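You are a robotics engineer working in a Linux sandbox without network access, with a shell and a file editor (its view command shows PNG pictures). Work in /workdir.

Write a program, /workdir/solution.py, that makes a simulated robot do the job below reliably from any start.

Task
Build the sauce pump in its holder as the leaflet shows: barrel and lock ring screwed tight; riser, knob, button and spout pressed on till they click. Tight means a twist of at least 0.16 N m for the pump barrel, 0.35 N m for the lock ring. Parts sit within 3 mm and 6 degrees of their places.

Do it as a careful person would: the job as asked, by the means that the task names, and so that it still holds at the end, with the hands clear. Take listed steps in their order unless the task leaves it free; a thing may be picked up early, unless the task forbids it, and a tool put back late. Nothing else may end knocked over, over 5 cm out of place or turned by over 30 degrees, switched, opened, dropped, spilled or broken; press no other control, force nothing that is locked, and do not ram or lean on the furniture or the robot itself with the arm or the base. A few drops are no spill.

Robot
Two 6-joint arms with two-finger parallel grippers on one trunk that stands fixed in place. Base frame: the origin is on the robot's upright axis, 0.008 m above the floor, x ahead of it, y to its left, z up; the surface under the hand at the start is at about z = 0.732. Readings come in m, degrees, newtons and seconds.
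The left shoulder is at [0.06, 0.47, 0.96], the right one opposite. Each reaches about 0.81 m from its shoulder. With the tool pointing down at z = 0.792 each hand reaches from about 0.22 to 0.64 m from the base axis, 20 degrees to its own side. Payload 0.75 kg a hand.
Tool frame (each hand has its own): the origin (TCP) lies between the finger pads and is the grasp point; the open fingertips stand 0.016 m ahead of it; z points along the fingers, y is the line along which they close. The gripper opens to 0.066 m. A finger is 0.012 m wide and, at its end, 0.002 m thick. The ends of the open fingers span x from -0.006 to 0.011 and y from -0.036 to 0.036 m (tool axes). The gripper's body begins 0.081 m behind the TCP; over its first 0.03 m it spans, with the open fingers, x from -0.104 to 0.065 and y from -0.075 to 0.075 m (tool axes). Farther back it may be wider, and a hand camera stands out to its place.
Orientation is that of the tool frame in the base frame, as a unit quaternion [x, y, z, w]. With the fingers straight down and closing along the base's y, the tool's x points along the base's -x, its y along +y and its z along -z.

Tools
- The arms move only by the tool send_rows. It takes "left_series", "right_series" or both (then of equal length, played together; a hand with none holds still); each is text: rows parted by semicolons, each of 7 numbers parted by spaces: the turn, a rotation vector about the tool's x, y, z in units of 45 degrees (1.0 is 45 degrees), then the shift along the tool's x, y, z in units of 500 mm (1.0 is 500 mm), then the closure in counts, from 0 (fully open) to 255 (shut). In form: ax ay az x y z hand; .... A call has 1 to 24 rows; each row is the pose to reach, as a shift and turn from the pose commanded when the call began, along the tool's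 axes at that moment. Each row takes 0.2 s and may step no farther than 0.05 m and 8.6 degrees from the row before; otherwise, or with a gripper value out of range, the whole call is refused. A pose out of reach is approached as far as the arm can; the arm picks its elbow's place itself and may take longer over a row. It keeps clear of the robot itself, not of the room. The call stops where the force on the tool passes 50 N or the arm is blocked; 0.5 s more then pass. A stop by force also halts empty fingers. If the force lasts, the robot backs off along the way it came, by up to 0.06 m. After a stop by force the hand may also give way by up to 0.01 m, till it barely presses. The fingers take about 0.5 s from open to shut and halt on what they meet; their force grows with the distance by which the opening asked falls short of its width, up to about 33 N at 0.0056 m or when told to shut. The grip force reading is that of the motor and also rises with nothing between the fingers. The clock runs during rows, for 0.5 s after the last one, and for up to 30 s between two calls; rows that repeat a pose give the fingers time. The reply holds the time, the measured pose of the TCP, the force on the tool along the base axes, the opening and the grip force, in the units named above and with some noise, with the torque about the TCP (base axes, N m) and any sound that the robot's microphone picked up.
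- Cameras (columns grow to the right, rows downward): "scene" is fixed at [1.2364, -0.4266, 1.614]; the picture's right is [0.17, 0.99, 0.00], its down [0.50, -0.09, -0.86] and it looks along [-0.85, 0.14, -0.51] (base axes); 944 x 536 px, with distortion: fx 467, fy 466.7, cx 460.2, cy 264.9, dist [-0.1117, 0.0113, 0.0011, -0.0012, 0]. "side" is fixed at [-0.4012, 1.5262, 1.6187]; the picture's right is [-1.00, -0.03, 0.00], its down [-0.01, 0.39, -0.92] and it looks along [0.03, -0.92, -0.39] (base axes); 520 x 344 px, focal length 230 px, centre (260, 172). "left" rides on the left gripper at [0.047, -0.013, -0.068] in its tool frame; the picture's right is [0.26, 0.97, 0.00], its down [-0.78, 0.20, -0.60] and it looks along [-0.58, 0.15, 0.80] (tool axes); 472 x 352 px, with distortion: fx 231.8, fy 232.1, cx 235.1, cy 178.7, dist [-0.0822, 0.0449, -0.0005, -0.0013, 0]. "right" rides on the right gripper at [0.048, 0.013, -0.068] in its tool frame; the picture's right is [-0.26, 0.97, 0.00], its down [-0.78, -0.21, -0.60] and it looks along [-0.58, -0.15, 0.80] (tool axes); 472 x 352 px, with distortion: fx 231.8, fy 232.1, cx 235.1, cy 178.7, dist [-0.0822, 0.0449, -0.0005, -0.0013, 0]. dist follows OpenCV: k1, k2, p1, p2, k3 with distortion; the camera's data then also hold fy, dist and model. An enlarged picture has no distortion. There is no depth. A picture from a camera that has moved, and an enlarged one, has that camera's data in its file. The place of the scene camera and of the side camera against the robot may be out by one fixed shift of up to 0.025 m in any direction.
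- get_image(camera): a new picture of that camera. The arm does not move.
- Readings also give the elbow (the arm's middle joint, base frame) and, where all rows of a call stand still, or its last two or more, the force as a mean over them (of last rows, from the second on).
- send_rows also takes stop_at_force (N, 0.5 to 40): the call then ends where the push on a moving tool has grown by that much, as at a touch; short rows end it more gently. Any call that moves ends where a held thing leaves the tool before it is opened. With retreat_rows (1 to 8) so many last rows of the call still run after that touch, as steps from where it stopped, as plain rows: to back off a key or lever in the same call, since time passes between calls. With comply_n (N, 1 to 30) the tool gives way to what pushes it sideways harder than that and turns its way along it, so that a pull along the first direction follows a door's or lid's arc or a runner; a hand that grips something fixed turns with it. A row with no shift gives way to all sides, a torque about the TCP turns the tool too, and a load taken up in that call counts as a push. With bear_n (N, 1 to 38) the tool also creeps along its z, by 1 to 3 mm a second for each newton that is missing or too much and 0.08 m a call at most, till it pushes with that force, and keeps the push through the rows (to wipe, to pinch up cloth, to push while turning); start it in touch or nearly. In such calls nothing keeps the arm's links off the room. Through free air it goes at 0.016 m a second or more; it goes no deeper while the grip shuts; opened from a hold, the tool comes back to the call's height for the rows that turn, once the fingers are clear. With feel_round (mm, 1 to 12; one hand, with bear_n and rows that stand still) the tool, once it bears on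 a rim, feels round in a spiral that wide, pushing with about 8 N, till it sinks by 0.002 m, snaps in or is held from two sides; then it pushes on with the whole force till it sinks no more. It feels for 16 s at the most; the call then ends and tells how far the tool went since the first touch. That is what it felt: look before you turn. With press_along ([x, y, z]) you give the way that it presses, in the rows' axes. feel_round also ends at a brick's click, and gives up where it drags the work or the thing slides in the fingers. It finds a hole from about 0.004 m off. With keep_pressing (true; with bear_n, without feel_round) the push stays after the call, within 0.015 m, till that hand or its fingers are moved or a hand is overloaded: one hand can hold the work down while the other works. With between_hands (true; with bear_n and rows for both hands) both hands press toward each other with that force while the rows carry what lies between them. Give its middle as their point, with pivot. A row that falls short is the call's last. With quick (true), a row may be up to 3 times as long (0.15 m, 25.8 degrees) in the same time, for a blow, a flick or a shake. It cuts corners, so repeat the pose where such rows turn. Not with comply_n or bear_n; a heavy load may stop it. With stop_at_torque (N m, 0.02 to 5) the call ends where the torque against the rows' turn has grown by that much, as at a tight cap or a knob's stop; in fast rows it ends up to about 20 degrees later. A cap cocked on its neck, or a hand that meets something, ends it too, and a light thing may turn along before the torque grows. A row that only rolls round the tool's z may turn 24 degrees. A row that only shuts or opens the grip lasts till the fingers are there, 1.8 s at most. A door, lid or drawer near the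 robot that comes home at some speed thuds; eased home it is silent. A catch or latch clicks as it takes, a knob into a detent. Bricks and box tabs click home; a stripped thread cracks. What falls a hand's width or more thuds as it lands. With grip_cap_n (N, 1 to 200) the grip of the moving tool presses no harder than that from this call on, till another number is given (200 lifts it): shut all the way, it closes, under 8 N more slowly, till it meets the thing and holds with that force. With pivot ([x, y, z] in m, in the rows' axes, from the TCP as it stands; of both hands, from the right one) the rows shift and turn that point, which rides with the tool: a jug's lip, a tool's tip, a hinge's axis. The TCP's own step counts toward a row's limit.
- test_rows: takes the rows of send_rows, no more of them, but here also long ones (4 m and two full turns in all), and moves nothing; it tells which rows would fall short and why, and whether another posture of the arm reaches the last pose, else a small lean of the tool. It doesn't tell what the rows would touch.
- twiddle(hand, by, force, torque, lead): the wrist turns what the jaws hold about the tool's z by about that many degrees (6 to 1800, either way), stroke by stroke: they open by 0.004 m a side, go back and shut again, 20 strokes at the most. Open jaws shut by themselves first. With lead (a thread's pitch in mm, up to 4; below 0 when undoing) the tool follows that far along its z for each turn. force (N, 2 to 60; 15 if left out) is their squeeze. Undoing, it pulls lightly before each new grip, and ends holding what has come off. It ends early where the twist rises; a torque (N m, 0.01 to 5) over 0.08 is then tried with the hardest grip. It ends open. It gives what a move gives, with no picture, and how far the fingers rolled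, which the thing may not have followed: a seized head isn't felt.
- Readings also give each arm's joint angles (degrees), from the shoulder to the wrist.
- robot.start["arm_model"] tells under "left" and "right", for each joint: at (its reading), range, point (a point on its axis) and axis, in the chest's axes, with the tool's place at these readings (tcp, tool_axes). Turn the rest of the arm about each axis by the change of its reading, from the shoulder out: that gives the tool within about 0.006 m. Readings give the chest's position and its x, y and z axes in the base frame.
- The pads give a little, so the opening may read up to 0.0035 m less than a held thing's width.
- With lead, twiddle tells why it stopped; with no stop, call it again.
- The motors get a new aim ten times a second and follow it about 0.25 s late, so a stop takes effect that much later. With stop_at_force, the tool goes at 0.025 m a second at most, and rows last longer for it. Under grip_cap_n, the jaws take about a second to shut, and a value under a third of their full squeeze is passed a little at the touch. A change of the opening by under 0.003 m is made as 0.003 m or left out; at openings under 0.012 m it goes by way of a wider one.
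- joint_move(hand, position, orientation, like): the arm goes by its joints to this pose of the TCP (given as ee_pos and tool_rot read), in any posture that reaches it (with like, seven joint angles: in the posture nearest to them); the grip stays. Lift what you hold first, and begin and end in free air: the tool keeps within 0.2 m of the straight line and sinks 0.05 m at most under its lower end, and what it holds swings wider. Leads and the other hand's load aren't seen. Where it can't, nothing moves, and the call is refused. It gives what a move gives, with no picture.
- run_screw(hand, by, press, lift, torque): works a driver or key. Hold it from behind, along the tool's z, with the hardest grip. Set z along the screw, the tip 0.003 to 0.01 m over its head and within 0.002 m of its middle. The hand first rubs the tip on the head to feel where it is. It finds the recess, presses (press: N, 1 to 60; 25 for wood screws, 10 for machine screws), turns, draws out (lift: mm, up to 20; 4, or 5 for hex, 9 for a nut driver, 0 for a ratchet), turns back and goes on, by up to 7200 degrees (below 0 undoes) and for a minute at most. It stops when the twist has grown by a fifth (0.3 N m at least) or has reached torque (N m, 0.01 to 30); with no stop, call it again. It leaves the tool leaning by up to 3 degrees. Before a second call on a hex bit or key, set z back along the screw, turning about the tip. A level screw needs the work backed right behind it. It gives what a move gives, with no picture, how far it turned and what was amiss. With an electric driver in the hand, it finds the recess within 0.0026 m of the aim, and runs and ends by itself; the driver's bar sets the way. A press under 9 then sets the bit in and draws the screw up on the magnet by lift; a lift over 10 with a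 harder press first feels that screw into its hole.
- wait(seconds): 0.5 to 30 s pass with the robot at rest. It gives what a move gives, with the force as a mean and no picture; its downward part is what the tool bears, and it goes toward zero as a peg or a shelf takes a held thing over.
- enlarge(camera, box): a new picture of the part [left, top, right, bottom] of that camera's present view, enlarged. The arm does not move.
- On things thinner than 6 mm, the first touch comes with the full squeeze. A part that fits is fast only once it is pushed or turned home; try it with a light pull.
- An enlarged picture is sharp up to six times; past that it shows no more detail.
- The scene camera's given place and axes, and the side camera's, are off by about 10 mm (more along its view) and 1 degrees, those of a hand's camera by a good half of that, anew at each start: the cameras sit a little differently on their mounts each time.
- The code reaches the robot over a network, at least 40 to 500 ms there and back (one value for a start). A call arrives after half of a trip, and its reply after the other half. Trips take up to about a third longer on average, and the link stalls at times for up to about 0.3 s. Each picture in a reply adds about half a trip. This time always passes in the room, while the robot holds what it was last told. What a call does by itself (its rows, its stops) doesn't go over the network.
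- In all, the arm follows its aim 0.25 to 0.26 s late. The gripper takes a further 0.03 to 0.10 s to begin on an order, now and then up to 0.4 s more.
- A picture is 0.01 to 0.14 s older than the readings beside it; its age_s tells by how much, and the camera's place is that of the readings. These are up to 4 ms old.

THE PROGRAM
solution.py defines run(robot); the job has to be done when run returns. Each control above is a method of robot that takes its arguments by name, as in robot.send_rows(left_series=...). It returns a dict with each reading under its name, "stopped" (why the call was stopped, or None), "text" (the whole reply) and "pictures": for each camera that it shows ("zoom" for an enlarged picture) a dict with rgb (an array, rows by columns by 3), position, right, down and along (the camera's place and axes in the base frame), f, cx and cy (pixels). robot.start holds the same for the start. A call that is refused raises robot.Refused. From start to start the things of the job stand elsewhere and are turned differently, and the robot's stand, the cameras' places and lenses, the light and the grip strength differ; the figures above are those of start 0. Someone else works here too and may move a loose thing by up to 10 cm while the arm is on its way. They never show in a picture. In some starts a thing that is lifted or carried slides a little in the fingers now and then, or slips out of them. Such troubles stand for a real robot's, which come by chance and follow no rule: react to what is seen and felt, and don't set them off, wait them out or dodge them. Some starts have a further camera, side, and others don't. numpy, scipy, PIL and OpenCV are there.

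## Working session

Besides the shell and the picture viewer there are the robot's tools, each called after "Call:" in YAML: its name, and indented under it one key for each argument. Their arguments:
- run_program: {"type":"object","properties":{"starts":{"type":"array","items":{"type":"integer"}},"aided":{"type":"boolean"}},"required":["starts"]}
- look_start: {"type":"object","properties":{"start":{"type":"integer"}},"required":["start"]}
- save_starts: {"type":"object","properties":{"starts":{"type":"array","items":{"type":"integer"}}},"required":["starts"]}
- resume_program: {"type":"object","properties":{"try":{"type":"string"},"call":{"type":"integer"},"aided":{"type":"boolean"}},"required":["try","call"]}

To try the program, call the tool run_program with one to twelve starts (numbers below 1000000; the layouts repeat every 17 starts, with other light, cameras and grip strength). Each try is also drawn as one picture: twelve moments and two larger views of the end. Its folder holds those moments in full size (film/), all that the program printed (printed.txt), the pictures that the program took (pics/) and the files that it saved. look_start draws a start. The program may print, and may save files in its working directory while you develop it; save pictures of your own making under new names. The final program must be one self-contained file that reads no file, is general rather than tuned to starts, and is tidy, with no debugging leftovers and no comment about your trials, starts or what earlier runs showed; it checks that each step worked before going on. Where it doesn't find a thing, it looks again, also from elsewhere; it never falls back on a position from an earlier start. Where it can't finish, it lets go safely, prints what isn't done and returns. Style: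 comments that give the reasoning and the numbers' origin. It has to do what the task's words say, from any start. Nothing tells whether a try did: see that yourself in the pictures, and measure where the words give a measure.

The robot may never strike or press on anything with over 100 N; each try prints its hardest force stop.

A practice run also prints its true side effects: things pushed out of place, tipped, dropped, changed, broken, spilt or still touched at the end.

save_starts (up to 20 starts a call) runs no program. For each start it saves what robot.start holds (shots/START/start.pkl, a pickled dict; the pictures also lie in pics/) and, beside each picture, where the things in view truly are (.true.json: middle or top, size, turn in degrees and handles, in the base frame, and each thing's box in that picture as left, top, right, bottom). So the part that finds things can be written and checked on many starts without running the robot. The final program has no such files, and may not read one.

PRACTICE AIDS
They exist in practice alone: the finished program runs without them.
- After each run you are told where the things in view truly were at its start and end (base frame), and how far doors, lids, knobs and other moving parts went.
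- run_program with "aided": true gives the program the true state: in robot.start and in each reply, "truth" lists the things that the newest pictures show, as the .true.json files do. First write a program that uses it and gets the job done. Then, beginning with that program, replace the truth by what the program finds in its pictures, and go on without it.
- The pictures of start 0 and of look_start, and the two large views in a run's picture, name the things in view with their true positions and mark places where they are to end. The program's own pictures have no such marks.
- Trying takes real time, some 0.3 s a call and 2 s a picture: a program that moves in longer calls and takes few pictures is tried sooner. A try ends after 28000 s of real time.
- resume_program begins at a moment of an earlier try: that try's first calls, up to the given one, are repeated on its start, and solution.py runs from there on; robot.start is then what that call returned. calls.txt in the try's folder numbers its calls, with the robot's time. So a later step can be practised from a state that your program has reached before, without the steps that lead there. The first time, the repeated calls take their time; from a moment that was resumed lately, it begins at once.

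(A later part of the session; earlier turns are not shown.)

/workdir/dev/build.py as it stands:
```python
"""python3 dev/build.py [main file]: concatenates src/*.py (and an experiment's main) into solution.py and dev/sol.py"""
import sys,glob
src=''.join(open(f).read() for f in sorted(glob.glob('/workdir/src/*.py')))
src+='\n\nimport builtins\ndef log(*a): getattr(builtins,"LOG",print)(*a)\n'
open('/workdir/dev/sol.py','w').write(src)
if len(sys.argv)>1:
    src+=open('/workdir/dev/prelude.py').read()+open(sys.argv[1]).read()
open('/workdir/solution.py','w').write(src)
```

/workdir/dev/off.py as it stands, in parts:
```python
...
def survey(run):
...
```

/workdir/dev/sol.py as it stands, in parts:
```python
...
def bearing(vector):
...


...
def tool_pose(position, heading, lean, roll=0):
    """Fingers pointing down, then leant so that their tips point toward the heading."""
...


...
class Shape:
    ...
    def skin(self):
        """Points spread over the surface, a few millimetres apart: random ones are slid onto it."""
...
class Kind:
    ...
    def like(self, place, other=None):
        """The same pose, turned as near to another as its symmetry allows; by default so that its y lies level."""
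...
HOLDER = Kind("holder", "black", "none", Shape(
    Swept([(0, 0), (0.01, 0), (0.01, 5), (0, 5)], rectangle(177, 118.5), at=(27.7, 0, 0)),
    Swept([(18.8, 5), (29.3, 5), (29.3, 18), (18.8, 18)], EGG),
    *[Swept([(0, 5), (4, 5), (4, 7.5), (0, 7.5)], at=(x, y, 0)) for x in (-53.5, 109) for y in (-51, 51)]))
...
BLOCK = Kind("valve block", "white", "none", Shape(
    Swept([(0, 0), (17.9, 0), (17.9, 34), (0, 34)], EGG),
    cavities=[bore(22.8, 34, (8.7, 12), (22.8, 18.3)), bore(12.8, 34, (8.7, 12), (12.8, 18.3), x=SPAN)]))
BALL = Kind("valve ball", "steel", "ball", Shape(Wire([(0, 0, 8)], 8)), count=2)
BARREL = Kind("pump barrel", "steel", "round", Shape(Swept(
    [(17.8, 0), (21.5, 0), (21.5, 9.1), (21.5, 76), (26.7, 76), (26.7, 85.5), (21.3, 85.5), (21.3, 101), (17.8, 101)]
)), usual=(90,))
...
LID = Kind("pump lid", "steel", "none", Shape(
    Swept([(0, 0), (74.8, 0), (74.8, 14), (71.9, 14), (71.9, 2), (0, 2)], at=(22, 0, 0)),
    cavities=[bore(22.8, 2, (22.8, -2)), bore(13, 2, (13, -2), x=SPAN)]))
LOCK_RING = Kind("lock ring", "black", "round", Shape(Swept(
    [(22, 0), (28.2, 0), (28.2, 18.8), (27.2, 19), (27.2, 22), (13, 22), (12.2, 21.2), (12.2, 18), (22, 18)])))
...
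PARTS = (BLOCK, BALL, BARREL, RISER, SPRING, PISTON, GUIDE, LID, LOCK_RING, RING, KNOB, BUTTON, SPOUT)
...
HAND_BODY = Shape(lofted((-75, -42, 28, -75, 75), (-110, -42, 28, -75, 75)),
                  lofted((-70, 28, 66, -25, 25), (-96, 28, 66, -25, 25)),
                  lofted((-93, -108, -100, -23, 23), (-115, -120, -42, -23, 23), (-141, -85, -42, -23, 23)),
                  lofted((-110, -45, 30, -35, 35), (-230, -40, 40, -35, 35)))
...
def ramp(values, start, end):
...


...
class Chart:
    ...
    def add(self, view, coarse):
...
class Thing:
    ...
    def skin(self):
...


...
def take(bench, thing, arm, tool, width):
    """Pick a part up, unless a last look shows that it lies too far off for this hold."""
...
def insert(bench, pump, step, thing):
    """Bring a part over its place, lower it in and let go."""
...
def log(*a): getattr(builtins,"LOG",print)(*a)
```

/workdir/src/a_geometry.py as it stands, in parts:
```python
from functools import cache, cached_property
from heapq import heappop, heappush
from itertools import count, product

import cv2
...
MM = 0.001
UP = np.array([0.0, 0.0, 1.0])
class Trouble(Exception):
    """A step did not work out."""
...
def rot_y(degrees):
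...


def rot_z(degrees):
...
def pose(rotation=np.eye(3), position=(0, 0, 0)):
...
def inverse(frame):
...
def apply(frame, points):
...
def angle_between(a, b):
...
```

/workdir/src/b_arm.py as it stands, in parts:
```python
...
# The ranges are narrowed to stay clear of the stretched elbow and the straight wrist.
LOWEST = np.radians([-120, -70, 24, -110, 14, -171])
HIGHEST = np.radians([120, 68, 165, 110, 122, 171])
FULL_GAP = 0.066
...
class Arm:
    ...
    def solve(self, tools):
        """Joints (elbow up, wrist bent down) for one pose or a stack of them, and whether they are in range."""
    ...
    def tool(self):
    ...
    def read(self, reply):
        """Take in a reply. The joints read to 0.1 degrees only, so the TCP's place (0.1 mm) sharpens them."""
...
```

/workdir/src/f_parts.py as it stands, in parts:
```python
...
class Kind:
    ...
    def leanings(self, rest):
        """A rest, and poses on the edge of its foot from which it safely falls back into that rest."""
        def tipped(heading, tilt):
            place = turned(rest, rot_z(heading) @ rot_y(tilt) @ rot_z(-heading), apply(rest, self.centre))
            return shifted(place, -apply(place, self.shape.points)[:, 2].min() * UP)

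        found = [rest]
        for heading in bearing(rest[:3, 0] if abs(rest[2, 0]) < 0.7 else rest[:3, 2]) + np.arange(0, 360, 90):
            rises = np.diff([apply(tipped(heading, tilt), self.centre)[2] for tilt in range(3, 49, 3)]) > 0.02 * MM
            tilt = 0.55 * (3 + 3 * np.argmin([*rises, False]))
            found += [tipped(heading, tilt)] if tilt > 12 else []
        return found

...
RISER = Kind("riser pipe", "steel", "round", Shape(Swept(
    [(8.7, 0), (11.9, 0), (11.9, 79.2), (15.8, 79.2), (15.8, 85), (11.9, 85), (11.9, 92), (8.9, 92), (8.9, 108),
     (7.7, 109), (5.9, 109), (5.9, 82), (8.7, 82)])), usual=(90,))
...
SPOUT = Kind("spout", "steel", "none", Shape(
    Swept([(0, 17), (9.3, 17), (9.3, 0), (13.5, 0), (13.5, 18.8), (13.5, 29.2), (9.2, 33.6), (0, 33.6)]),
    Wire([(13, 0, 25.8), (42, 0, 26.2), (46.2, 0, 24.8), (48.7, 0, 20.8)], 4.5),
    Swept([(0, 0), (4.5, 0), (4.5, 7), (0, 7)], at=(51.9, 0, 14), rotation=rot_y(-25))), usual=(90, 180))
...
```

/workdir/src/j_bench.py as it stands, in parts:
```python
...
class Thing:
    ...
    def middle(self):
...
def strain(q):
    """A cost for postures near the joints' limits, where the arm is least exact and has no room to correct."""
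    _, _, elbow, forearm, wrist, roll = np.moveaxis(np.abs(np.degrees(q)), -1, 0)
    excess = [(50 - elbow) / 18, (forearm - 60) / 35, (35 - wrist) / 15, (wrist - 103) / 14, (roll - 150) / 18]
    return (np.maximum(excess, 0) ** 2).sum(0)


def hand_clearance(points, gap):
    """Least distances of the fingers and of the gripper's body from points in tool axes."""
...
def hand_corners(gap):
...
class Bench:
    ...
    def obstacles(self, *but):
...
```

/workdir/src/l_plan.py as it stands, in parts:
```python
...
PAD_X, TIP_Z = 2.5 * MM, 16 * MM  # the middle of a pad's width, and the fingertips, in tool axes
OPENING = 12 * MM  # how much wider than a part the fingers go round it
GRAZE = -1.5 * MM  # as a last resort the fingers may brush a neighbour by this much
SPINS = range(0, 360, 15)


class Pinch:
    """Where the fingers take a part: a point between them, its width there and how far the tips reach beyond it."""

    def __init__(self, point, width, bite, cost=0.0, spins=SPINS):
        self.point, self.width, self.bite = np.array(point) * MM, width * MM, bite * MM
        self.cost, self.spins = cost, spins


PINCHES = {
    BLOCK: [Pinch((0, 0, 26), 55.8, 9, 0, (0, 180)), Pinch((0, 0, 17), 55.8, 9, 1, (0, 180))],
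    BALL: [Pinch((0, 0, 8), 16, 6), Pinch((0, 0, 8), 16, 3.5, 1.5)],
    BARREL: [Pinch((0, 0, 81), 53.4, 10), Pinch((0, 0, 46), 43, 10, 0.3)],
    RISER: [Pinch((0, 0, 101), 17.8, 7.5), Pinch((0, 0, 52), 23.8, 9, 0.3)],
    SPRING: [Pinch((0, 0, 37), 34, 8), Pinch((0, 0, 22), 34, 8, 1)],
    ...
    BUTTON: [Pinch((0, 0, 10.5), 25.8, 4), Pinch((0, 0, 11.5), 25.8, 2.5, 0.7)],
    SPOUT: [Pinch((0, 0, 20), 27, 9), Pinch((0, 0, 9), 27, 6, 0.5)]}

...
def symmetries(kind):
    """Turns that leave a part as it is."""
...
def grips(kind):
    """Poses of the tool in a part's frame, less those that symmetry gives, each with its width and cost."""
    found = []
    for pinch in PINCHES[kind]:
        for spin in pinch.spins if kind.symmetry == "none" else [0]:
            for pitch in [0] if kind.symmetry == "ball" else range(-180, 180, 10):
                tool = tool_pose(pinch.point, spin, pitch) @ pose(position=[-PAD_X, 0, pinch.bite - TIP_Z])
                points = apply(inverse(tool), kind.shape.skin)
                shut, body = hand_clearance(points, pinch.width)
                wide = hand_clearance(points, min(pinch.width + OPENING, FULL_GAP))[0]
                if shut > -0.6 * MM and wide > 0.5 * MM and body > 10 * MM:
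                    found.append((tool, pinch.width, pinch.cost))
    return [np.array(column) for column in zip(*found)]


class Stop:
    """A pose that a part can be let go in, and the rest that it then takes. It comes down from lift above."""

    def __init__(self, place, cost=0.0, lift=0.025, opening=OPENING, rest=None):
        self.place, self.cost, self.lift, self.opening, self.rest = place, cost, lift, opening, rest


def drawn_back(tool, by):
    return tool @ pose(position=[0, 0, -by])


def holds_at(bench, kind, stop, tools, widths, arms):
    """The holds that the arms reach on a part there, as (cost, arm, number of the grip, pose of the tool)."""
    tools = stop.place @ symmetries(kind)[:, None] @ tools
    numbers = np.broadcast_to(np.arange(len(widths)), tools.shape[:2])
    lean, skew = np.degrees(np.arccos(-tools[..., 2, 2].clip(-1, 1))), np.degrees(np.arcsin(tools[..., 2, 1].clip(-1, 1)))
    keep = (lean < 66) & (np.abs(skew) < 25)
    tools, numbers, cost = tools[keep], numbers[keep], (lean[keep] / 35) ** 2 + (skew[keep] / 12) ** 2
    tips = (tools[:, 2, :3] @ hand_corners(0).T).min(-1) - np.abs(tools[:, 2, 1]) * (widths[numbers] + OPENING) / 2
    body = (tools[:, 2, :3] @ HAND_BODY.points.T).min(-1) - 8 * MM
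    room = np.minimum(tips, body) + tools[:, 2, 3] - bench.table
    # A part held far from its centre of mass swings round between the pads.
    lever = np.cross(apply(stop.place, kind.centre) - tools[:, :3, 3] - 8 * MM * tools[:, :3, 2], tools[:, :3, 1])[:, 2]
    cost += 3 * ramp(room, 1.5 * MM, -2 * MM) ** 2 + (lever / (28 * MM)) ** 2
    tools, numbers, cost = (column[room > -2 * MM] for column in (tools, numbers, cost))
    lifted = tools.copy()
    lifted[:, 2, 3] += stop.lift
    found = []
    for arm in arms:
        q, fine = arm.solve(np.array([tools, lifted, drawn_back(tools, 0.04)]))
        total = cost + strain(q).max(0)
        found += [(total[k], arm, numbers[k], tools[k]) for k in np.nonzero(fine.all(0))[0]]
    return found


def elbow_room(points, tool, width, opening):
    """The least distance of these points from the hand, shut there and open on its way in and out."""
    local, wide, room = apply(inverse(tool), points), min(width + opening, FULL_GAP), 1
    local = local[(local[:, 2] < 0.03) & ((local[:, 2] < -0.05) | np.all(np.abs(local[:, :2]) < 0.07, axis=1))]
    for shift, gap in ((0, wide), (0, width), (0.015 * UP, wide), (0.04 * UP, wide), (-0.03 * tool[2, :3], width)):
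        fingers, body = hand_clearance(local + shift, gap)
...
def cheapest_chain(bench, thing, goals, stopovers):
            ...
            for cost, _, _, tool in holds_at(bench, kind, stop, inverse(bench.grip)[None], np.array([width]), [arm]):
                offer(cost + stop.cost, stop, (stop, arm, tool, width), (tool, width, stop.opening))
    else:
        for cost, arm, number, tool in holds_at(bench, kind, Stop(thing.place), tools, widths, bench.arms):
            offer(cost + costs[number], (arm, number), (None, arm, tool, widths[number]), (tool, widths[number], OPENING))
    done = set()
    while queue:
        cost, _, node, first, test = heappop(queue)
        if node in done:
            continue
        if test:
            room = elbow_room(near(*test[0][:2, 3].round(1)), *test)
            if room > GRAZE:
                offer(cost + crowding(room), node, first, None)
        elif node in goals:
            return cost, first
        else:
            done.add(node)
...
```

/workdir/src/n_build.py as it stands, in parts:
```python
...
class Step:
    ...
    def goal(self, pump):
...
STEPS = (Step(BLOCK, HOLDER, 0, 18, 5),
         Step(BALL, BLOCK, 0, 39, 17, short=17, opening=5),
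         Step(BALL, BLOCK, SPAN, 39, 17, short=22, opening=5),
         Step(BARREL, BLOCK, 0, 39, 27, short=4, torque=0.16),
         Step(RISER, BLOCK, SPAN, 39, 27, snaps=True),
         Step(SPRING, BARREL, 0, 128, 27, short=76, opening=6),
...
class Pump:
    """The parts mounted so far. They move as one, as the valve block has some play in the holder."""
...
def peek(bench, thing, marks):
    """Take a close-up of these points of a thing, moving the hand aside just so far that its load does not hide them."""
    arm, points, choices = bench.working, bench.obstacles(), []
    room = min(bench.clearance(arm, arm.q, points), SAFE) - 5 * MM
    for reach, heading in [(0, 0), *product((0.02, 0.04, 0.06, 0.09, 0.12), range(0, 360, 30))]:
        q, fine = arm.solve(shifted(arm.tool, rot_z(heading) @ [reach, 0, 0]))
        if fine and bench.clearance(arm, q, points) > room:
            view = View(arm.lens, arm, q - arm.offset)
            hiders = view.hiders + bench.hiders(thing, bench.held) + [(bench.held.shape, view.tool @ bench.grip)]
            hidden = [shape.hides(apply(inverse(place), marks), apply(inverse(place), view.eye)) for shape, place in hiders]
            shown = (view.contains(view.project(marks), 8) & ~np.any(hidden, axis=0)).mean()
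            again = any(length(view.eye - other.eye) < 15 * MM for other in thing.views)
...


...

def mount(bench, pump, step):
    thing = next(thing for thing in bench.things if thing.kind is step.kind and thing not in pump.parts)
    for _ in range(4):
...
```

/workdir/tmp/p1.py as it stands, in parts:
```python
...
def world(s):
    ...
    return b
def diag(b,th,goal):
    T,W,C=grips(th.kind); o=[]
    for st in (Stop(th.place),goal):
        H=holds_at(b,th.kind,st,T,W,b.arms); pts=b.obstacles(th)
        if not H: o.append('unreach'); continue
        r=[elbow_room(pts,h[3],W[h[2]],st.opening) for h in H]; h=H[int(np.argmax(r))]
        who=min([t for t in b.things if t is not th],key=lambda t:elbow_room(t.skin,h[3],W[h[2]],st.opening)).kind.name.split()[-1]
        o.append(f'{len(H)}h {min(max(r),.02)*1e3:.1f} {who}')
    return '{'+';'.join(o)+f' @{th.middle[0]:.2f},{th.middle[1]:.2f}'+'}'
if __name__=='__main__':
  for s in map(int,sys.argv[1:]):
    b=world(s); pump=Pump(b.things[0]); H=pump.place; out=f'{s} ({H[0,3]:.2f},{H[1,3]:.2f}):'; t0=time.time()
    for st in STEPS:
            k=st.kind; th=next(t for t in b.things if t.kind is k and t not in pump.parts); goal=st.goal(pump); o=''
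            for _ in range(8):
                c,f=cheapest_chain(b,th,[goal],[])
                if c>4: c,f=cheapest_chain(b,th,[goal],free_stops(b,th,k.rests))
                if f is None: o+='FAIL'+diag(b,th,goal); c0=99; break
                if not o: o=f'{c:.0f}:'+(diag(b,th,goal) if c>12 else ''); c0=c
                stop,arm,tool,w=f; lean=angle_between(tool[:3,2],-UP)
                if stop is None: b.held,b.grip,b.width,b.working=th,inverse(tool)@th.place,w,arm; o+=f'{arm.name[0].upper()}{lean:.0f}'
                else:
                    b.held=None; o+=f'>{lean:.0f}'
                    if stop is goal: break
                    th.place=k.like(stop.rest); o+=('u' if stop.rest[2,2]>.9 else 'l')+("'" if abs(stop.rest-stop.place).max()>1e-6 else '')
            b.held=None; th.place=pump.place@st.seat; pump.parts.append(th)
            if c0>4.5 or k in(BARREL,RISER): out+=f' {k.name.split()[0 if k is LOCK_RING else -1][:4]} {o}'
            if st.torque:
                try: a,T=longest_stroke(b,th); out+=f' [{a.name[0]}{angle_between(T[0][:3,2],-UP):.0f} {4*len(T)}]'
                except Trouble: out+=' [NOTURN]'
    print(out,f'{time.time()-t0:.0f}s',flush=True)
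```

```bash
cd /workdir && python3 - <<'E'
p='/workdir/src/l_plan.py'; s=open(p).read()
a=s.index('class Stop:')
s=s[:a]+'''class Stop:
    """A pose that a part is taken or let go in, and the rest that it then takes. It comes down from lift above."""

    def __init__(self, place, cost=0.0, lift=0.025, opening=OPENING, rest=None):
        self.place, self.cost, self.lift, self.opening, self.rest = place, cost, lift, opening, rest


# An arm's tool on a part at a stop. grip is the number of the entry of grips().
Hold = namedtuple("Hold", "cost stop arm grip tool width")


def drawn_back(tool, by):
    return tool @ pose(position=[0, 0, -by])


def holds_at(bench, kind, stop, tools, widths, arms):
    """The holds that the arms reach on a part there. Upright hands with level fingers cost the least."""
    tools = stop.place @ symmetries(kind)[:, None] @ tools
    numbers = np.broadcast_to(np.arange(len(widths)), tools.shape[:2])
    lean, skew = np.degrees(np.arccos(-tools[..., 2, 2].clip(-1, 1))), np.degrees(np.arcsin(tools[..., 2, 1].clip(-1, 1)))
    keep = (lean < 66) & (np.abs(skew) < 50)
    tools, numbers, cost = tools[keep], numbers[keep], (lean[keep] / 35) ** 2 + np.abs(skew[keep] / 12) ** 1.5
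    tips = (tools[:, 2, :3] @ hand_corners(0).T).min(-1) - np.abs(tools[:, 2, 1]) * (widths[numbers] + stop.opening) / 2
    body = (tools[:, 2, :3] @ HAND_BODY.points.T).min(-1) - 8 * MM
    room = np.minimum(tips, body) + tools[:, 2, 3] - bench.table
    # A part held far from its centre of mass swings round between the pads.
    lever = np.cross(apply(stop.place, kind.centre) - tools[:, :3, 3] - 8 * MM * tools[:, :3, 2], tools[:, :3, 1])[:, 2]
    cost += stop.cost + 3 * ramp(room, 1.5 * MM, -2 * MM) ** 2 + (lever / (28 * MM)) ** 2
    tools, numbers, cost = (column[room > -2 * MM] for column in (tools, numbers, cost))
    lifted = tools.copy()
    lifted[:, 2, 3] += stop.lift
    found = []
    for arm in arms:
        q, fine = arm.solve(np.array([tools, lifted, drawn_back(tools, 0.04)]))
        total = cost + strain(q).max(0)
        found += [Hold(total[k], stop, arm, numbers[k], tools[k], widths[numbers[k]]) for k in np.nonzero(fine.all(0))[0]]
    return found


def picks(bench, thing):
    """The holds on a part where it lies. In a tight spot the fingers may open less widely."""
    return [hold for stop in (Stop(thing.place), Stop(thing.place, 1.5, opening=OPENING / 2))
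            for hold in holds_at(bench, thing.kind, stop, *grips(thing.kind)[:2], bench.arms)]


def elbow_room(points, tool, width, opening):
    """The least distance of these points from the hand, shut there and open on its way in and out."""
    local, wide, room = apply(inverse(tool), points), min(width + opening, FULL_GAP), 1
    local = local[(local[:, 2] < 0.03) & np.all(np.abs(local[:, :2]) < np.where(local[:, 2:] < -0.05, 0.14, 0.07), axis=1)]
    for shift, gap in ((0, wide), (0, width), (0.015 * UP, wide), (0.04 * UP, wide), (-0.03 * tool[2, :3], width)):
        if room < GRAZE or not len(local):
            break
        fingers, body = hand_clearance(local + shift, gap)
        room = min(room, fingers, body - 8 * MM)
    return room


def crowding(points, hold):
    """A cost for things near a hold."""
    room = elbow_room(points, hold.tool, hold.width, hold.stop.opening)
    return 2 * ramp(room, 8 * MM, 0) ** 2 + 12 * ramp(room, 0.3 * MM, GRAZE) if room > GRAZE else np.inf


def free_stops(bench, thing):
    """Stops on free spots of the table, well within reach and away from the holder."""
    spots = np.array([(x, y) for x in np.arange(0.27, 0.62, 0.015) for y in np.arange(-0.42, 0.43, 0.015)])
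    room = cKDTree(bench.obstacles(thing)[:, :2]).query(spots)[0]
    # The table's front edge is at x = 0.24 at the most, and the pump's lid will overhang the holder.
    holder = next(other for other in bench.things if other.kind is HOLDER)
    room = np.min([room, spots[:, 0] - 0.21, np.linalg.norm(spots - holder.middle[:2], axis=1) - 0.11], axis=0)
    stops = []
    for rest in thing.kind.rests:
        spare = room - np.linalg.norm(apply(rest, thing.shape.points)[:, :2], axis=1).max()
        merit = np.where(spare > 12 * MM, np.minimum(spare, 0.06) - 0.05 * np.abs(spots[:, 1]) - 0.1 * spots[:, 0], -1)
        plain = thing.kind.symmetry != "none" and abs(rest[2, 2]) > 0.99
        leanings = thing.kind.leanings(rest)[:2 if plain else None]
        for _ in range(6):
            k = merit.argmax()
            if merit[k] == -1:
                break
            merit[np.linalg.norm(spots - spots[k], axis=1) < 0.08] = -1
            # What lies on its side may roll.
            cost = STOPOVER + 2 * ramp(spare[k], 0.05, 0) + 1.5 * (rest[2, 2] < 0.99)
            for leaning in leanings:
                for yaw in [0] if plain and leaning is rest else range(0, 360, 45):
                    spot = pose(rot_z(yaw), [*spots[k], bench.table])
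                    stops.append(Stop(spot @ leaning, cost + 1.0 * (leaning is not rest), rest=spot @ rest))
    return stops


def cheapest_chain(bench, thing, goals, stopovers):
    """An A* search from the part as it is to one of the goals. Returns the cost and the first hold.

    Nodes are stops, and pairs of an arm and a grip. Holds are tested for crowding only once they are the cheapest.
    """
    kind, points = thing.kind, bench.obstacles(thing)
    tools, widths, costs = grips(kind)
    queue, order, links, done = [], itertools.count(), {}, set()
    for stop in [*goals, *stopovers]:
        for hold in holds_at(bench, kind, stop, tools, widths, bench.arms):
            links.setdefault((hold.arm, hold.grip), []).append(hold)
            links.setdefault(stop, []).append(hold)
    goals = set(goals)
    last_leg = min([hold.cost for goal in goals for hold in links.get(goal, ())], default=0)

    @cache
    def near(x, y):
        return points[np.linalg.norm(points[:, :2] - [x, y], axis=1) < 0.18 + 2 * (points[:, 2] - bench.table)]

    def offer(cost, node, first, untested):
        heappush(queue, (cost + last_leg * (node not in goals), next(order), cost, node, first, untested))

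    if bench.held:
        for stop in [*goals, *stopovers]:
            for hold in holds_at(bench, kind, stop, inverse(bench.grip)[None], np.array([bench.width]), [bench.working]):
                offer(hold.cost, stop, hold, hold)
    else:
        for hold in picks(bench, thing):
            offer(hold.cost + costs[hold.grip], (hold.arm, hold.grip), hold, hold)
    while queue:
        cost, node, first, untested = heappop(queue)[2:]
        if node in done or cost == np.inf:
            continue
        if untested:
            offer(cost + crowding(near(*untested.tool[:2, 3].round(1)), untested), node, first, None)
        elif node in goals:
            return cost, first
        else:
            done.add(node)
            for hold in links.get(node, ()):
                if node is not hold.stop and hold.stop not in done:
                    offer(cost + hold.cost, hold.stop, first, hold)
                elif (hold.arm, hold.grip) not in done:
                    offer(cost + hold.cost - node.cost + costs[hold.grip], (hold.arm, hold.grip), first, hold)
    return np.inf, None


def next_hold(bench, thing, goals):
    """Where to take a part next, or to put it if it is held, to bring it to one of the goals."""
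    cost, first = cheapest_chain(bench, thing, goals, [])
    if cost > goals[0].cost + STOPOVER + 1.5:
        cost, first = cheapest_chain(bench, thing, goals, free_stops(bench, thing))
    log("plan", thing.kind.name, round(cost, 1))
    if first is None:
        raise Trouble(f"the hands find no way to bring the {thing.kind.name} there")
    return first
'''
s=s.replace("SPINS = range(0, 360, 15)\n","STOPOVER = 3  # the cost of putting a part down on its way; a hand that leans by 35 degrees costs 1\nSPINS = range(0, 360, 15)\n")
s=s.replace("Pinch((0, 0, 52), 23.8, 9, 0.3)]","Pinch((0, 0, 52), 23.8, 9, 0.3), Pinch((0, 0, 52), 23.8, 4, 1.3)]")
s=s.replace("Pinch((0, 0, 46), 43, 10, 0.3)]","Pinch((0, 0, 46), 43, 10, 0.3), Pinch((0, 0, 46), 43, 5, 1.5)]")
s=s.replace("Pinch((0, 0, 9), 27, 6, 0.5)]","Pinch((0, 0, 9), 27, 4.5, 0.7)]")
open(p,'w').write(s)
p='/workdir/src/a_geometry.py'; s=open(p).read()
s=s.replace("from functools","import itertools\nfrom collections import namedtuple\nfrom functools").replace("from itertools import count, product\n","")
open(p,'w').write(s)
p='/workdir/src/n_build.py'; s=open(p).read()
s=s.replace("product(","itertools.product(")
open(p,'w').write(s)
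p='/workdir/src/b_arm.py'; s=open(p).read()
s=s.replace("[120, 68, 165","[120, 69.7, 165")
open(p,'w').write(s)
p='/workdir/src/j_bench.py'; s=open(p).read()
s=s.replace("_, _, elbow, forearm, wrist, roll =","_, shoulder, elbow, forearm, wrist, roll =").replace("excess = [(50 - elbow) / 18, (forearm - 60) / 35, (35 - wrist) / 15, (wrist - 103) / 14, (roll - 150) / 18]","excess = [(shoulder - 65) / 4, (50 - elbow) / 18, (forearm - 60) / 35, (35 - wrist) / 15, (wrist - 103) / 14,\n              (roll - 150) / 18]")
open(p,'w').write(s)
p='/workdir/tmp/p1.py'; s=open(p).read()
a=s.index('def diag')
s=s[:a]+'''def diag(b,th,goal):
    T,W,C=grips(th.kind); o=[]
    for H in (picks(b,th),holds_at(b,th.kind,goal,T,W,b.arms)):
        pts=b.obstacles(th)
        if not H: o.append('unreach'); continue
        er=lambda p,h:elbow_room(p,h.tool,h.width,h.stop.opening)
        r=[er(pts,h) for h in H]; h=H[int(np.argmax(r))]
        who=min([t for t in b.things if t is not th],key=lambda t:er(t.skin,h)).kind.name.split()[-1]
        o.append(f'{len(H)}h {min(max(r),.02)*1e3:.1f} {who}')
    return '{'+';'.join(o)+f' @{th.middle[0]:.2f},{th.middle[1]:.2f}'+'}'
def play(b,th,goals):
    k=th.kind; o=''
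    for _ in range(8):
        c,f=cheapest_chain(b,th,goals,[])
        if c>goals[0].cost+4.5: c,f=cheapest_chain(b,th,goals,free_stops(b,th))
        if f is None: o+='FAIL'+diag(b,th,goals[0]); c0=99; break
        if not o: o=f'{c:.0f}:'+(diag(b,th,goals[0]) if c>14 else ''); c0=c
        lean=angle_between(f.tool[:3,2],-UP); sk=abs(np.degrees(np.arcsin(f.tool[2,1]))); sk=f's{sk:.0f}' if sk>8 else ''
        if not b.held: b.held,b.grip,b.width,b.working=th,inverse(f.tool)@th.place,f.width,f.arm; o+=f'{f.arm.name[0].upper()}{lean:.0f}{sk}'
        else:
            b.held=None; o+=f'>{lean:.0f}{sk}'; stop=f.stop
            if stop.rest is not None: th.place=k.like(stop.rest); o+=('u' if stop.rest[2,2]>.9 else 'l')+("'" if abs(stop.rest-stop.place).max()>1e-6 else '')
            if stop in goals: break
    b.held=None; return c0,o
nm=lambda k:k.name.split()[0 if k is LOCK_RING else -1][:4]
if __name__=='__main__':
  for s in map(int,sys.argv[1:]):
    b=world(s); pump=Pump(b.things[0]); H=pump.place; out=f'{s}:'; t0=time.time()
    for th in list(b.things):
        if th.kind in PARTS and in_the_way(b,pump,th): out+=f' ASIDE {nm(th.kind)} '+play(b,th,free_stops(b,th))[1]
    for st in STEPS:
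            k=st.kind; th=next(t for t in b.things if t.kind is k and t not in pump.parts); c0,o=play(b,th,[st.goal(pump)])
            th.place=pump.place@st.seat; pump.parts.append(th)
            if c0>4.9: out+=f' {nm(k)} {o}'
    print(out,f'{time.time()-t0:.0f}s',flush=True)
'''
open(p,'w').write(s)
p='/workdir/src/n_build.py'; s=open(p).read()
a=s.index('def mount(')
s=s[:a]+'''def in_the_way(bench, pump, thing):
    """Whether a part lies where the pump will stand, or the parts mounted before it would make it hard to take."""
    before = STEPS[:[step.kind for step in STEPS].index(thing.kind)]
    if not before:
        return False
    ghost = np.vstack([apply(pump.place @ step.seat, step.kind.shape.skin) for step in before])
    # The fingers that set the valve block down come to just above the holder's wall, which a ball hardly tops.
    if cKDTree(ghost).query(thing.skin)[0].min() < (6 if thing.kind is BALL else 25) * MM:
        return True
    points = bench.obstacles(thing)
    holds = sorted(picks(bench, thing), key=lambda hold: hold.cost)[:200]
    now, later = (min([hold.cost + crowding(each, hold) for hold in holds], default=0)
                  for each in (points, np.vstack([points, ghost])))
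    return later > now + STOPOVER / 2


'''+s[a:]
open(p,'w').write(s)
E
python3 dev/build.py && export OMP_NUM_THREADS=1 && (timeout 550 python3 tmp/p1.py 17 18 19 20 21 23 24 22 > tmp/pa.txt 2>&1 & timeout 550 python3 tmp/p1.py 25 26 27 28 29 30 31 32 33 > tmp/pb.txt 2>&1; wait); cat tmp/pa.txt tmp/pb.txt
```

```text
17: spou 10:R40>50uR20>20 18s
18: ASIDE spou 10:R41s10>12s10l pipe FAIL{92h 20.0 board;258h 20.0 holder @0.67,-0.30} spou 15:{563h 20.0 holder;142h 5.0 pipe @0.29,-0.10}R14>30lR40>50uR10>10 41s
19: butt 6:R30>30uL0>0 spou 8:R40>50uL0>0 19s
20: ASIDE pipe 7:L37>50u ASIDE spou 12:L30>50l' ball FAIL{924h 20.0 holder;438h 8.0 block @0.34,-0.14} spou 8:R40>50uL0>0 27s
21: ASIDE pipe 9:L27>60u ASIDE spou 7:L20>21l bloc 7:L10>10uL10>10 spou 11:L30>43u'R30>30 24s
23: ASIDE spou 7:R20>24l spou 14:{572h 20.0 holder;183h 5.0 pipe @0.29,-0.15}R24>21lR40>50uR10>10 36s
24: lock FAIL{unreach;146h 7.0 barrel @0.63,-0.02} butt 5:R40>40 spou 12:R22s10>52u'R20>20 20s
22: ASIDE ball 12:L10>10u ASIDE spou 5:L10>10l spou 15:{648h 20.0 holder;152h 5.0 pipe @0.48,0.35}L40>50lL40>50 36s
25: ASIDE knob 6:R40>40u bloc 11:L10>16u'L0>26u'L0>26u'L0>26u' barr 7:L30s15>60 pipe 13:R33>33lL27>60 lock FAIL{unreach;116h 7.0 barrel @0.63,0.02} spou 11:R22s10>52u'R10>10 31s
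26: ASIDE pipe 7:R30>60u spou 8:R40>50uR0>0 15s
27: ASIDE pipe 9:L31s15>27l ASIDE lock 5:R30>30u ASIDE spou 7:R11>11l pipe 7:L37>50uR0>0 spou 8:R40>50uR0>0 17s
28: ASIDE knob 4:R30>30u pipe 8:R3>3lR37>50 spou 8:R40>50uR0>0 18s
29: barr 6:L26>60 pipe 29:{16h -0.3 button;237h 20.0 holder @0.65,-0.07}R47s45>17lR37>50 spou 8:R40>50uR20>20 16s
30: ASIDE lock 6:R40>14u' pipe 7:L39s15>50 spou 11:R20>53u'R10>10 17s
31: ASIDE spou 6:L5>5l pipe 20:{67h 5.3 board;280h 20.0 holder @0.60,-0.06}R31s30>7lR37>50 spou 6:L40>50 23s
32: bloc 8:L10>16u'L10>16u'L30>30 pipe 8:R31s15>60 spou 8:R40>50uR10>10 17s
33: pipe 5:R27>60 butt 5:R40>40 spou FAIL{unreach;138h 5.0 pipe @0.72,-0.26} 12s
```

```bash
cd /workdir && python3 - <<'E'
p='/workdir/src/l_plan.py'; s=open(p).read()
s=s.replace('''    """A pose that a part is taken or let go in, and the rest that it then takes. It comes down from lift above."""

    def __init__(self, place, cost=0.0, lift=0.025, opening=OPENING, rest=None):
        self.place, self.cost, self.lift, self.opening, self.rest = place, cost, lift, opening, rest
''','''    """A pose that a part is taken or let go in, coming down from lift above, and the stop that it then settles in."""

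    def __init__(self, place, cost=0.0, lift=0.025, opening=OPENING, rest=None):
        self.place, self.cost, self.lift, self.opening, self.rest = place, cost, lift, opening, rest or self
''')
a=s.index("        for _ in range(6):\n            k = merit.argmax()"); b=s.index("def cheapest_chain")
s=s[:a]+'''        # One spot in each strip of the table, so that each arm has some, and some serve both.
        for strip in np.unique(strips[merit > -1]):
            k = np.where(strips == strip, merit, -1).argmax()
            # What lies on its side may roll.
            cost, settled = STOPOVER + 2 * ramp(spare[k], 0.05, 0) + 1.5 * (rest[2, 2] < 0.99), None
            for yaw in range(0, 360, 45):
                spot = pose(rot_z(yaw), [*spots[k], bench.table])
                if not (plain and settled):
                    settled = Stop(spot @ rest, cost)
                    stops.append(settled)
                stops += [Stop(spot @ leaning, cost + 1, rest=settled) for leaning in leanings]
    return stops


'''+s[b:]
s=s.replace("leanings = thing.kind.leanings(rest)[:2 if plain else None]","leanings = thing.kind.leanings(rest)[:1 if plain else None]")
s=s.replace("    stops = []\n    for rest in thing.kind.rests:","    strips, stops = np.digitize(spots[:, 1], [-0.22, -0.1, 0, 0.1, 0.22]), []\n    for rest in thing.kind.rests:")
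s=s.replace('''                offer(hold.cost, stop, hold, hold)''','''                offer(hold.cost, stop.rest, hold, hold)''')
s=s.replace('''                if node is not hold.stop and hold.stop not in done:
                    offer(cost + hold.cost, hold.stop, first, hold)
                elif (hold.arm, hold.grip) not in done:
                    offer(cost + hold.cost - node.cost + costs[hold.grip], (hold.arm, hold.grip), first, hold)
''','''                if node is hold.stop:
                    offer(cost + hold.cost - node.cost + costs[hold.grip], (hold.arm, hold.grip), first, hold)
                else:
                    offer(cost + hold.cost, hold.stop.rest, first, hold)
''')
s=s.replace('''        heappush(queue, (cost + last_leg * (node not in goals), next(order), cost, node, first, untested))
''','''        if node not in done and cost < np.inf:
            heappush(queue, (cost + last_leg * (node not in goals), next(order), cost, node, first, untested))
''').replace("        if node in done or cost == np.inf:\n","        if node in done:\n")
open(p,'w').write(s)
p='/workdir/src/f_parts.py'; s=open(p).read()
s=s.replace('"""A rest, and poses on the edge of its foot from which it safely falls back into that rest."""','"""Poses on the edge of its foot from which it safely falls back into this rest."""').replace("        found = [rest]\n","        found = []\n")
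open(p,'w').write(s)
p='/workdir/tmp/p1.py'; s=open(p).read()
s=s.replace("""if stop.rest is not None: th.place=k.like(stop.rest); o+=('u' if stop.rest[2,2]>.9 else 'l')+("'" if abs(stop.rest-stop.place).max()>1e-6 else '')""","""if stop.cost: th.place=k.like(stop.rest.place); o+=('u' if stop.rest.place[2,2]>.9 else 'l')+("'" if stop.rest is not stop else '')""")
open(p,'w').write(s)
E
python3 dev/build.py; export OMP_NUM_THREADS=1; cat > tmp/p2.py <<'E'
import sys; sys.path.insert(0,'/workdir/tmp')
from p1 import *
np.set_printoptions(precision=3,suppress=True,linewidth=200)
b=world(25); th=[t for t in b.things if t.kind is LOCK_RING][0]; a=b.arms[0]
h=bearing(th.middle-a.shoulder)
for lean in (40,45,50,55,60):
    T=tool_pose(th.middle,h,lean)@pose(position=[-PAD_X,0,.006-TIP_Z]); print(lean,np.degrees(a.solve(T)[0]), (apply(T,hand_corners(.06))[:,2].min()-b.table)*1e3,(apply(T,HAND_BODY.points)[:,2].min()-b.table)*1e3)
for s,K in ((33,SPOUT),(18,RISER)):
    b=world(s); th=[t for t in b.things if t.kind is K][0]; print(th.place,bearing(th.place[:3,2]),bearing(th.middle-b.arms[1].shoulder),th.skin[:,2].min()-b.table)
    print([x for x in survey(glob.glob(f'/workdir/runs/01[13]_start{s}')[0])[3] if K.name in x['name']])
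E
python3 tmp/p2.py
```

```text
40 [38.684 73.429 32.252 -0.    34.319 -0.   ] 2.767360838421884 31.558337867740647
45 [38.684 69.627 42.589  0.    22.784 -0.   ] 2.747935615316388 22.75905752289564
50 [38.684 67.715 49.417  0.    12.867 -0.   ] 2.792012205108385 13.870982270185683
55 [38.684 66.891 54.333  0.     3.776 -0.   ] 2.8992551583352233 4.961755729050332
60 [  38.684   66.873   57.858  180.       4.731 -180.   ] 3.068848291367887 -3.9008175069942252
[[-0.64  -0.118 -0.759  0.745]
 [-0.747 -0.137  0.651 -0.25 ]
 [-0.181  0.984 -0.     0.754]
 [ 0.     0.     0.     1.   ]] 139.40771131249008 18.06901360099071 0.0
[{'name': 'spout', 'centre': [0.719, -0.255, 0.749], 'size': [0.069, 0.027, 0.034], 'yaw': -128.0, 'tilt': 90, 'foot_top_z': [0.73, 0.769]}]
[[ 0.006 -0.994  0.112  0.664]
 [ 0.052  0.112  0.992 -0.356]
 [-0.999  0.     0.052  0.758]
 [ 0.     0.     0.     1.   ]] 83.55145586913574 15.398079874527562 0.0
[{'name': 'riser pipe', 'centre': [0.67, -0.302, 0.761], 'size': [0.032, 0.032, 0.109], 'yaw': -95.0, 'tilt': 87, 'foot_top_z': [0.742, 0.78]}]
```

```bash
cd /workdir && python3 - <<'E'
p='/workdir/src/l_plan.py'; s=open(p).read()
s=s.replace('''    """Where the fingers take a part: a point between them, its width there and how far the tips reach beyond it."""

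    def __init__(self, point, width, bite, cost=0.0, spins=SPINS):
        self.point, self.width, self.bite = np.array(point) * MM, width * MM, bite * MM
        self.cost, self.spins = cost, spins
''','''    """Where the fingers take a part: a point between them, its width there and how far the tips reach beyond it.

    They close across the z of axes, at any of the spins about it.
    """

    def __init__(self, point, width, bite, cost=0.0, spins=SPINS, axes=np.eye(3)):
        self.frame, self.width, self.bite = pose(axes, np.array(point) * MM), width * MM, bite * MM
        self.cost, self.spins = cost, spins
''')
s=s.replace('''            for pitch in [0] if kind.symmetry == "ball" else range(-180, 180, 10):
                tool = tool_pose(pinch.point, spin, pitch) @ pose(position=[-PAD_X, 0, pinch.bite - TIP_Z])
''','''            for pitch in range(0, 360, {"ball": 360, "none": 10}.get(kind.symmetry, 5)):
                tool = pinch.frame @ tool_pose((0, 0, 0), spin, pitch) @ pose(position=[-PAD_X, 0, pinch.bite - TIP_Z])
''')
s=s.replace("Pinch((0, 0, 9), 27, 4.5, 0.7)]","Pinch((0, 0, 9), 27, 4.5, 0.7),\n            Pinch((29, 0, 26), 9, 5, 1.5, range(0, 360, 20), rot_y(90))]")
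open(p,'w').write(s)
p='/workdir/src/b_arm.py'; s=open(p).read()
s=s.replace("-110, 14, -171","-110, 10, -171")
open(p,'w').write(s)
p='/workdir/src/a_geometry.py'; s=open(p).read()
s=s.replace("-110, 14, -171","-110, 10, -171").replace("[120, 68, 165","[120, 69.7, 165")
open(p,'w').write(s)
E
grep -n "LOWEST =\|HIGHEST =" src/*.py; python3 dev/build.py && export OMP_NUM_THREADS=1 && (timeout 550 python3 tmp/p1.py 17 18 19 20 21 23 24 22 > tmp/pa.txt 2>&1 & timeout 550 python3 tmp/p1.py 25 26 27 28 29 30 31 32 33 > tmp/pb.txt 2>&1; wait); cat tmp/pa.txt tmp/pb.txt
```

```text
src/b_arm.py:10:LOWEST = np.radians([-120, -70, 24, -110, 10, -171])
src/b_arm.py:11:HIGHEST = np.radians([120, 69.7, 165, 110, 122, 171])
17: spou 10:R22s10>52u'R20>20 22s
18: ASIDE ring 3:R0>0u ASIDE spou 10:R41s10>12s10l pipe 11:R36s30>65 spou 15:{586h 20.0 holder;205h 16.1 pipe @0.33,-0.13}R24>21lR40>50uR10>10 47s
19: butt 5:R25>25uL0>0 spou 8:R40>50uL0>0 23s
20: ASIDE pipe 6:L2>2l ASIDE spou 8:L20>21l spou 8:L40>50uL0>0 23s
21: ASIDE pipe 9:L27>60u ASIDE spou 7:L20>21l bloc 8:R0>0uL10>10 spou 9:L40>33u'R20>20 21s
23: ASIDE spou 7:R20>24l spou 14:{349h 20.0 holder;241h 16.1 pipe @0.29,-0.40}R24>21lR40>50uR10>10 35s
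24: ASIDE lock 8:R45>19u' ASIDE ring 3:L5>5u butt 5:R40>40 spou 10:R22s10>52u'R20>20 16s
22: ASIDE ball 12:L10>10u ASIDE spou 5:L10>10l spou 16:{674h 20.0 holder;209h 12.2 lid @0.45,0.27}L40>50l'L40>50 45s
25: ASIDE knob 5:R35>35u bloc 9:L0>0uR20>20 barr 6:L25s15>65 pipe 11:R28>2l'R42>45 lock FAIL{4h -14.9 lid;244h 7.0 barrel @0.63,0.02} spou 9:R22s10>52u'R10>10 27s
26: ASIDE pipe 7:R30>60u spou 8:R30>43u'R0>0 16s
27: ASIDE pipe 7:R2>2l ASIDE lock 5:R30>30u ASIDE spou 7:R20>24l pipe 6:R22>65 spou FAIL{73h -5.3 lid;305h 16.1 pipe @0.62,-0.10} 19s
28: ASIDE knob 4:R25>25u pipe 8:R26s15>65 spou 8:R40>50uR0>0 23s
29: barr 5:L21>65 pipe 28:{34h -0.2 button;532h 20.0 holder @0.65,-0.07}R48s45>18lL32>55 spou 9:R40>50uR20>20 20s
30: ASIDE lock 6:R40>14u' pipe 7:L39s15>50 spou 9:R20>53u'R10>10 16s
31: ASIDE spou 6:L5>5l pipe 20:{139h 6.2 board;597h 20.0 holder @0.60,-0.06}R31s30>7lR42>45 spou 8:L40>50 29s
32: bloc 8:L0>0uR20>20 pipe 7:R26s15>65 spou 8:R40>50uR10>10 17s
33: butt 5:R40>40 spou 21:{11h 19.3 board;195h 12.2 lid @0.72,-0.26}R32s10>10s10l'R40>50uR20>20 27s
```

```bash
cd /workdir && python3 - <<'E'
p='/workdir/src/l_plan.py'; s=open(p).read()
a=s.index("def cheapest_chain")
s=s[:a]+'''def cheapest_chain(bench, thing, goal, stopovers, aside):
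    """An A* search from the part as it is to the goal; with aside, by way of a stopover. Returns cost and first hold.

    Nodes are stops, and pairs of an arm and a grip. Holds are tested for crowding only once they are the cheapest.
    """
    kind, points = thing.kind, bench.obstacles(thing)
    tools, widths, costs = grips(kind)
    queue, order, links, done = [], itertools.count(), {}, set()
    for stop in [goal, *stopovers]:
        for hold in holds_at(bench, kind, stop, tools, widths, bench.arms):
            links.setdefault(stop, []).append(hold)
            for early in (False,) if stop is goal else (False, True):
                links.setdefault((hold.arm, hold.grip, early), []).append(hold)
    last_leg = min([hold.cost for hold in links.get(goal, ())], default=0)

    @cache
    def near(x, y):
        return points[np.linalg.norm(points[:, :2] - [x, y], axis=1) < 0.18 + 2 * (points[:, 2] - bench.table)]

    def offer(cost, node, first, untested):
        if node not in done and cost < np.inf:
            heappush(queue, (cost + last_leg * (node is not goal), next(order), cost, node, first, untested))

    if bench.held:
        for stop in stopovers if aside else [goal, *stopovers]:
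            for hold in holds_at(bench, kind, stop, inverse(bench.grip)[None], np.array([bench.width]), [bench.working]):
                offer(hold.cost, stop.rest, hold, hold)
    else:
        for hold in picks(bench, thing):
            offer(hold.cost + costs[hold.grip], (hold.arm, hold.grip, aside), hold, hold)
    while queue:
        cost, node, first, untested = heappop(queue)[2:]
        if node in done:
            continue
        if untested:
            offer(cost + crowding(near(*untested.tool[:2, 3].round(1)), untested), node, first, None)
        elif node is goal:
            return cost, first
        else:
            done.add(node)
            for hold in links.get(node, ()):
                if node is hold.stop:
                    offer(cost + hold.cost - node.cost + costs[hold.grip], (hold.arm, hold.grip, False), first, hold)
                else:
                    offer(cost + hold.cost, hold.stop.rest, first, hold)
    return np.inf, None


def next_hold(bench, thing, goal, aside):
    """Where to take a part next, or to put it if it is held, on its way to the goal."""
    cost, first = cheapest_chain(bench, thing, goal, [], aside)
    if cost > STOPOVER + 1.5:
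        cost, first = cheapest_chain(bench, thing, goal, free_stops(bench, thing), aside)
    log("plan", thing.kind.name, round(cost, 1))
    if first is None:
        raise Trouble(f"the hands find no way to bring the {thing.kind.name} there")
    return first
'''
s=s.replace('''    # The table's front edge is at x = 0.24 at the most, and the pump's lid will overhang the holder.
    holder = next(other for other in bench.things if other.kind is HOLDER)
    room = np.min([room, spots[:, 0] - 0.21, np.linalg.norm(spots - holder.middle[:2], axis=1) - 0.11], axis=0)
''','''    # The table's front edge is at x = 0.24 at the most. The pump's lid will overhang the holder, and bar the way
    # to what lies behind it.
    beside = spots - next(other for other in bench.things if other.kind is HOLDER).middle[:2]
    room = np.min([room, spots[:, 0] - 0.21, np.hypot(beside[:, 0].clip(max=0), beside[:, 1]) - 0.11], axis=0)
''')
open(p,'w').write(s)
p='/workdir/src/n_build.py'; s=open(p).read()
a=s.index('def in_the_way('); b=s.index('def mount(')
s=s[:a]+'''def in_the_way(bench, ghost, thing):
    """Whether a part lies where these points of the pump will be, or will be hard to take once they are there."""
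    away = cKDTree(ghost).query(thing.skin)[0].min()
    # The fingers that set the valve block down come to just above the holder's wall, which a ball hardly tops.
    if away < (6 if thing.kind is BALL else 25) * MM or away > 0.25:
        return away < 0.25
    points, now, later = bench.obstacles(thing), np.inf, np.inf
    for hold in sorted(picks(bench, thing), key=lambda hold: hold.cost):
        if hold.cost < later:
            cost = hold.cost + crowding(points, hold)
            now, later = min(now, cost), min(later, cost + crowding(ghost, hold))
    return later > now + STOPOVER


'''+s[b:]
open(p,'w').write(s)
p='/workdir/tmp/p1.py'; s=open(p).read()
s=s.replace("def play(b,th,goals):","def play(b,th,goal,aside=False):").replace("cheapest_chain(b,th,goals,[])","cheapest_chain(b,th,goal,[],aside)").replace("if c>goals[0].cost+4.5: c,f=cheapest_chain(b,th,goals,free_stops(b,th))","if c>4.5: c,f=cheapest_chain(b,th,goal,free_stops(b,th),aside)").replace("goals[0]","goal").replace("if stop in goals: break","if stop is goal or aside: break")
s=s.replace('''    for th in list(b.things):
        if th.kind in PARTS and in_the_way(b,pump,th): out+=f' ASIDE {nm(th.kind)} '+play(b,th,free_stops(b,th))[1]
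    for st in STEPS:
''','''    for n,st in enumerate(STEPS):
            for s2 in STEPS[n+1:] if st.kind in (BLOCK,BARREL,RISER,LID) else ():
                for th in b.things:
                    if th.kind is s2.kind and th not in pump.parts and in_the_way(b,apply(pump.place@st.seat,st.kind.shape.skin),th): out+=f' ASIDE<{nm(st.kind)} {nm(th.kind)} '+play(b,th,s2.goal(pump),True)[1]
''')
open(p,'w').write(s)
E
python3 dev/build.py && export OMP_NUM_THREADS=1 && (timeout 550 python3 tmp/p1.py 17 18 19 20 21 23 24 22 > tmp/pa.txt 2>&1 & timeout 550 python3 tmp/p1.py 25 26 27 28 29 30 31 32 33 > tmp/pb.txt 2>&1; wait); cat tmp/pa.txt tmp/pb.txt
```

```text
Traceback (most recent call last):
  File "/workdir/tmp/p1.py", line 50, in <module>
    k=st.kind; th=next(t for t in b.things if t.kind is k and t not in pump.parts); c0,o=play(b,th,[st.goal(pump)])
                                                                                         ~~~~^^^^^^^^^^^^^^^^^^^^^^
  File "/workdir/tmp/p1.py", line 31, in play
    c,f=cheapest_chain(b,th,goal,[],aside)
        ~~~~~~~~~~~~~~^^^^^^^^^^^^^^^^^^^^
  File "/workdir/dev/sol.py", line 1578, in cheapest_chain
    for hold in holds_at(bench, kind, stop, tools, widths, bench.arms):
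                ~~~~~~~~^^^^^^^^^^^^^^^^^^^^^^^^^^^^^^^^^^^^^^^^^^^^^^
  File "/workdir/dev/sol.py", line 1495, in holds_at
    tools = stop.place @ symmetries(kind)[:, None] @ tools
            ^^^^^^^^^^
AttributeError: 'list' object has no attribute 'place'
Traceback (most recent call last):
  File "/workdir/tmp/p1.py", line 50, in <module>
    k=st.kind; th=next(t for t in b.things if t.kind is k and t not in pump.parts); c0,o=play(b,th,[st.goal(pump)])
                                                                                         ~~~~^^^^^^^^^^^^^^^^^^^^^^
  File "/workdir/tmp/p1.py", line 31, in play
    c,f=cheapest_chain(b,th,goal,[],aside)
        ~~~~~~~~~~~~~~^^^^^^^^^^^^^^^^^^^^
  File "/workdir/dev/sol.py", line 1578, in cheapest_chain
    for hold in holds_at(bench, kind, stop, tools, widths, bench.arms):
                ~~~~~~~~^^^^^^^^^^^^^^^^^^^^^^^^^^^^^^^^^^^^^^^^^^^^^^
  File "/workdir/dev/sol.py", line 1495, in holds_at
    tools = stop.place @ symmetries(kind)[:, None] @ tools
            ^^^^^^^^^^
AttributeError: 'list' object has no attribute 'place'
```

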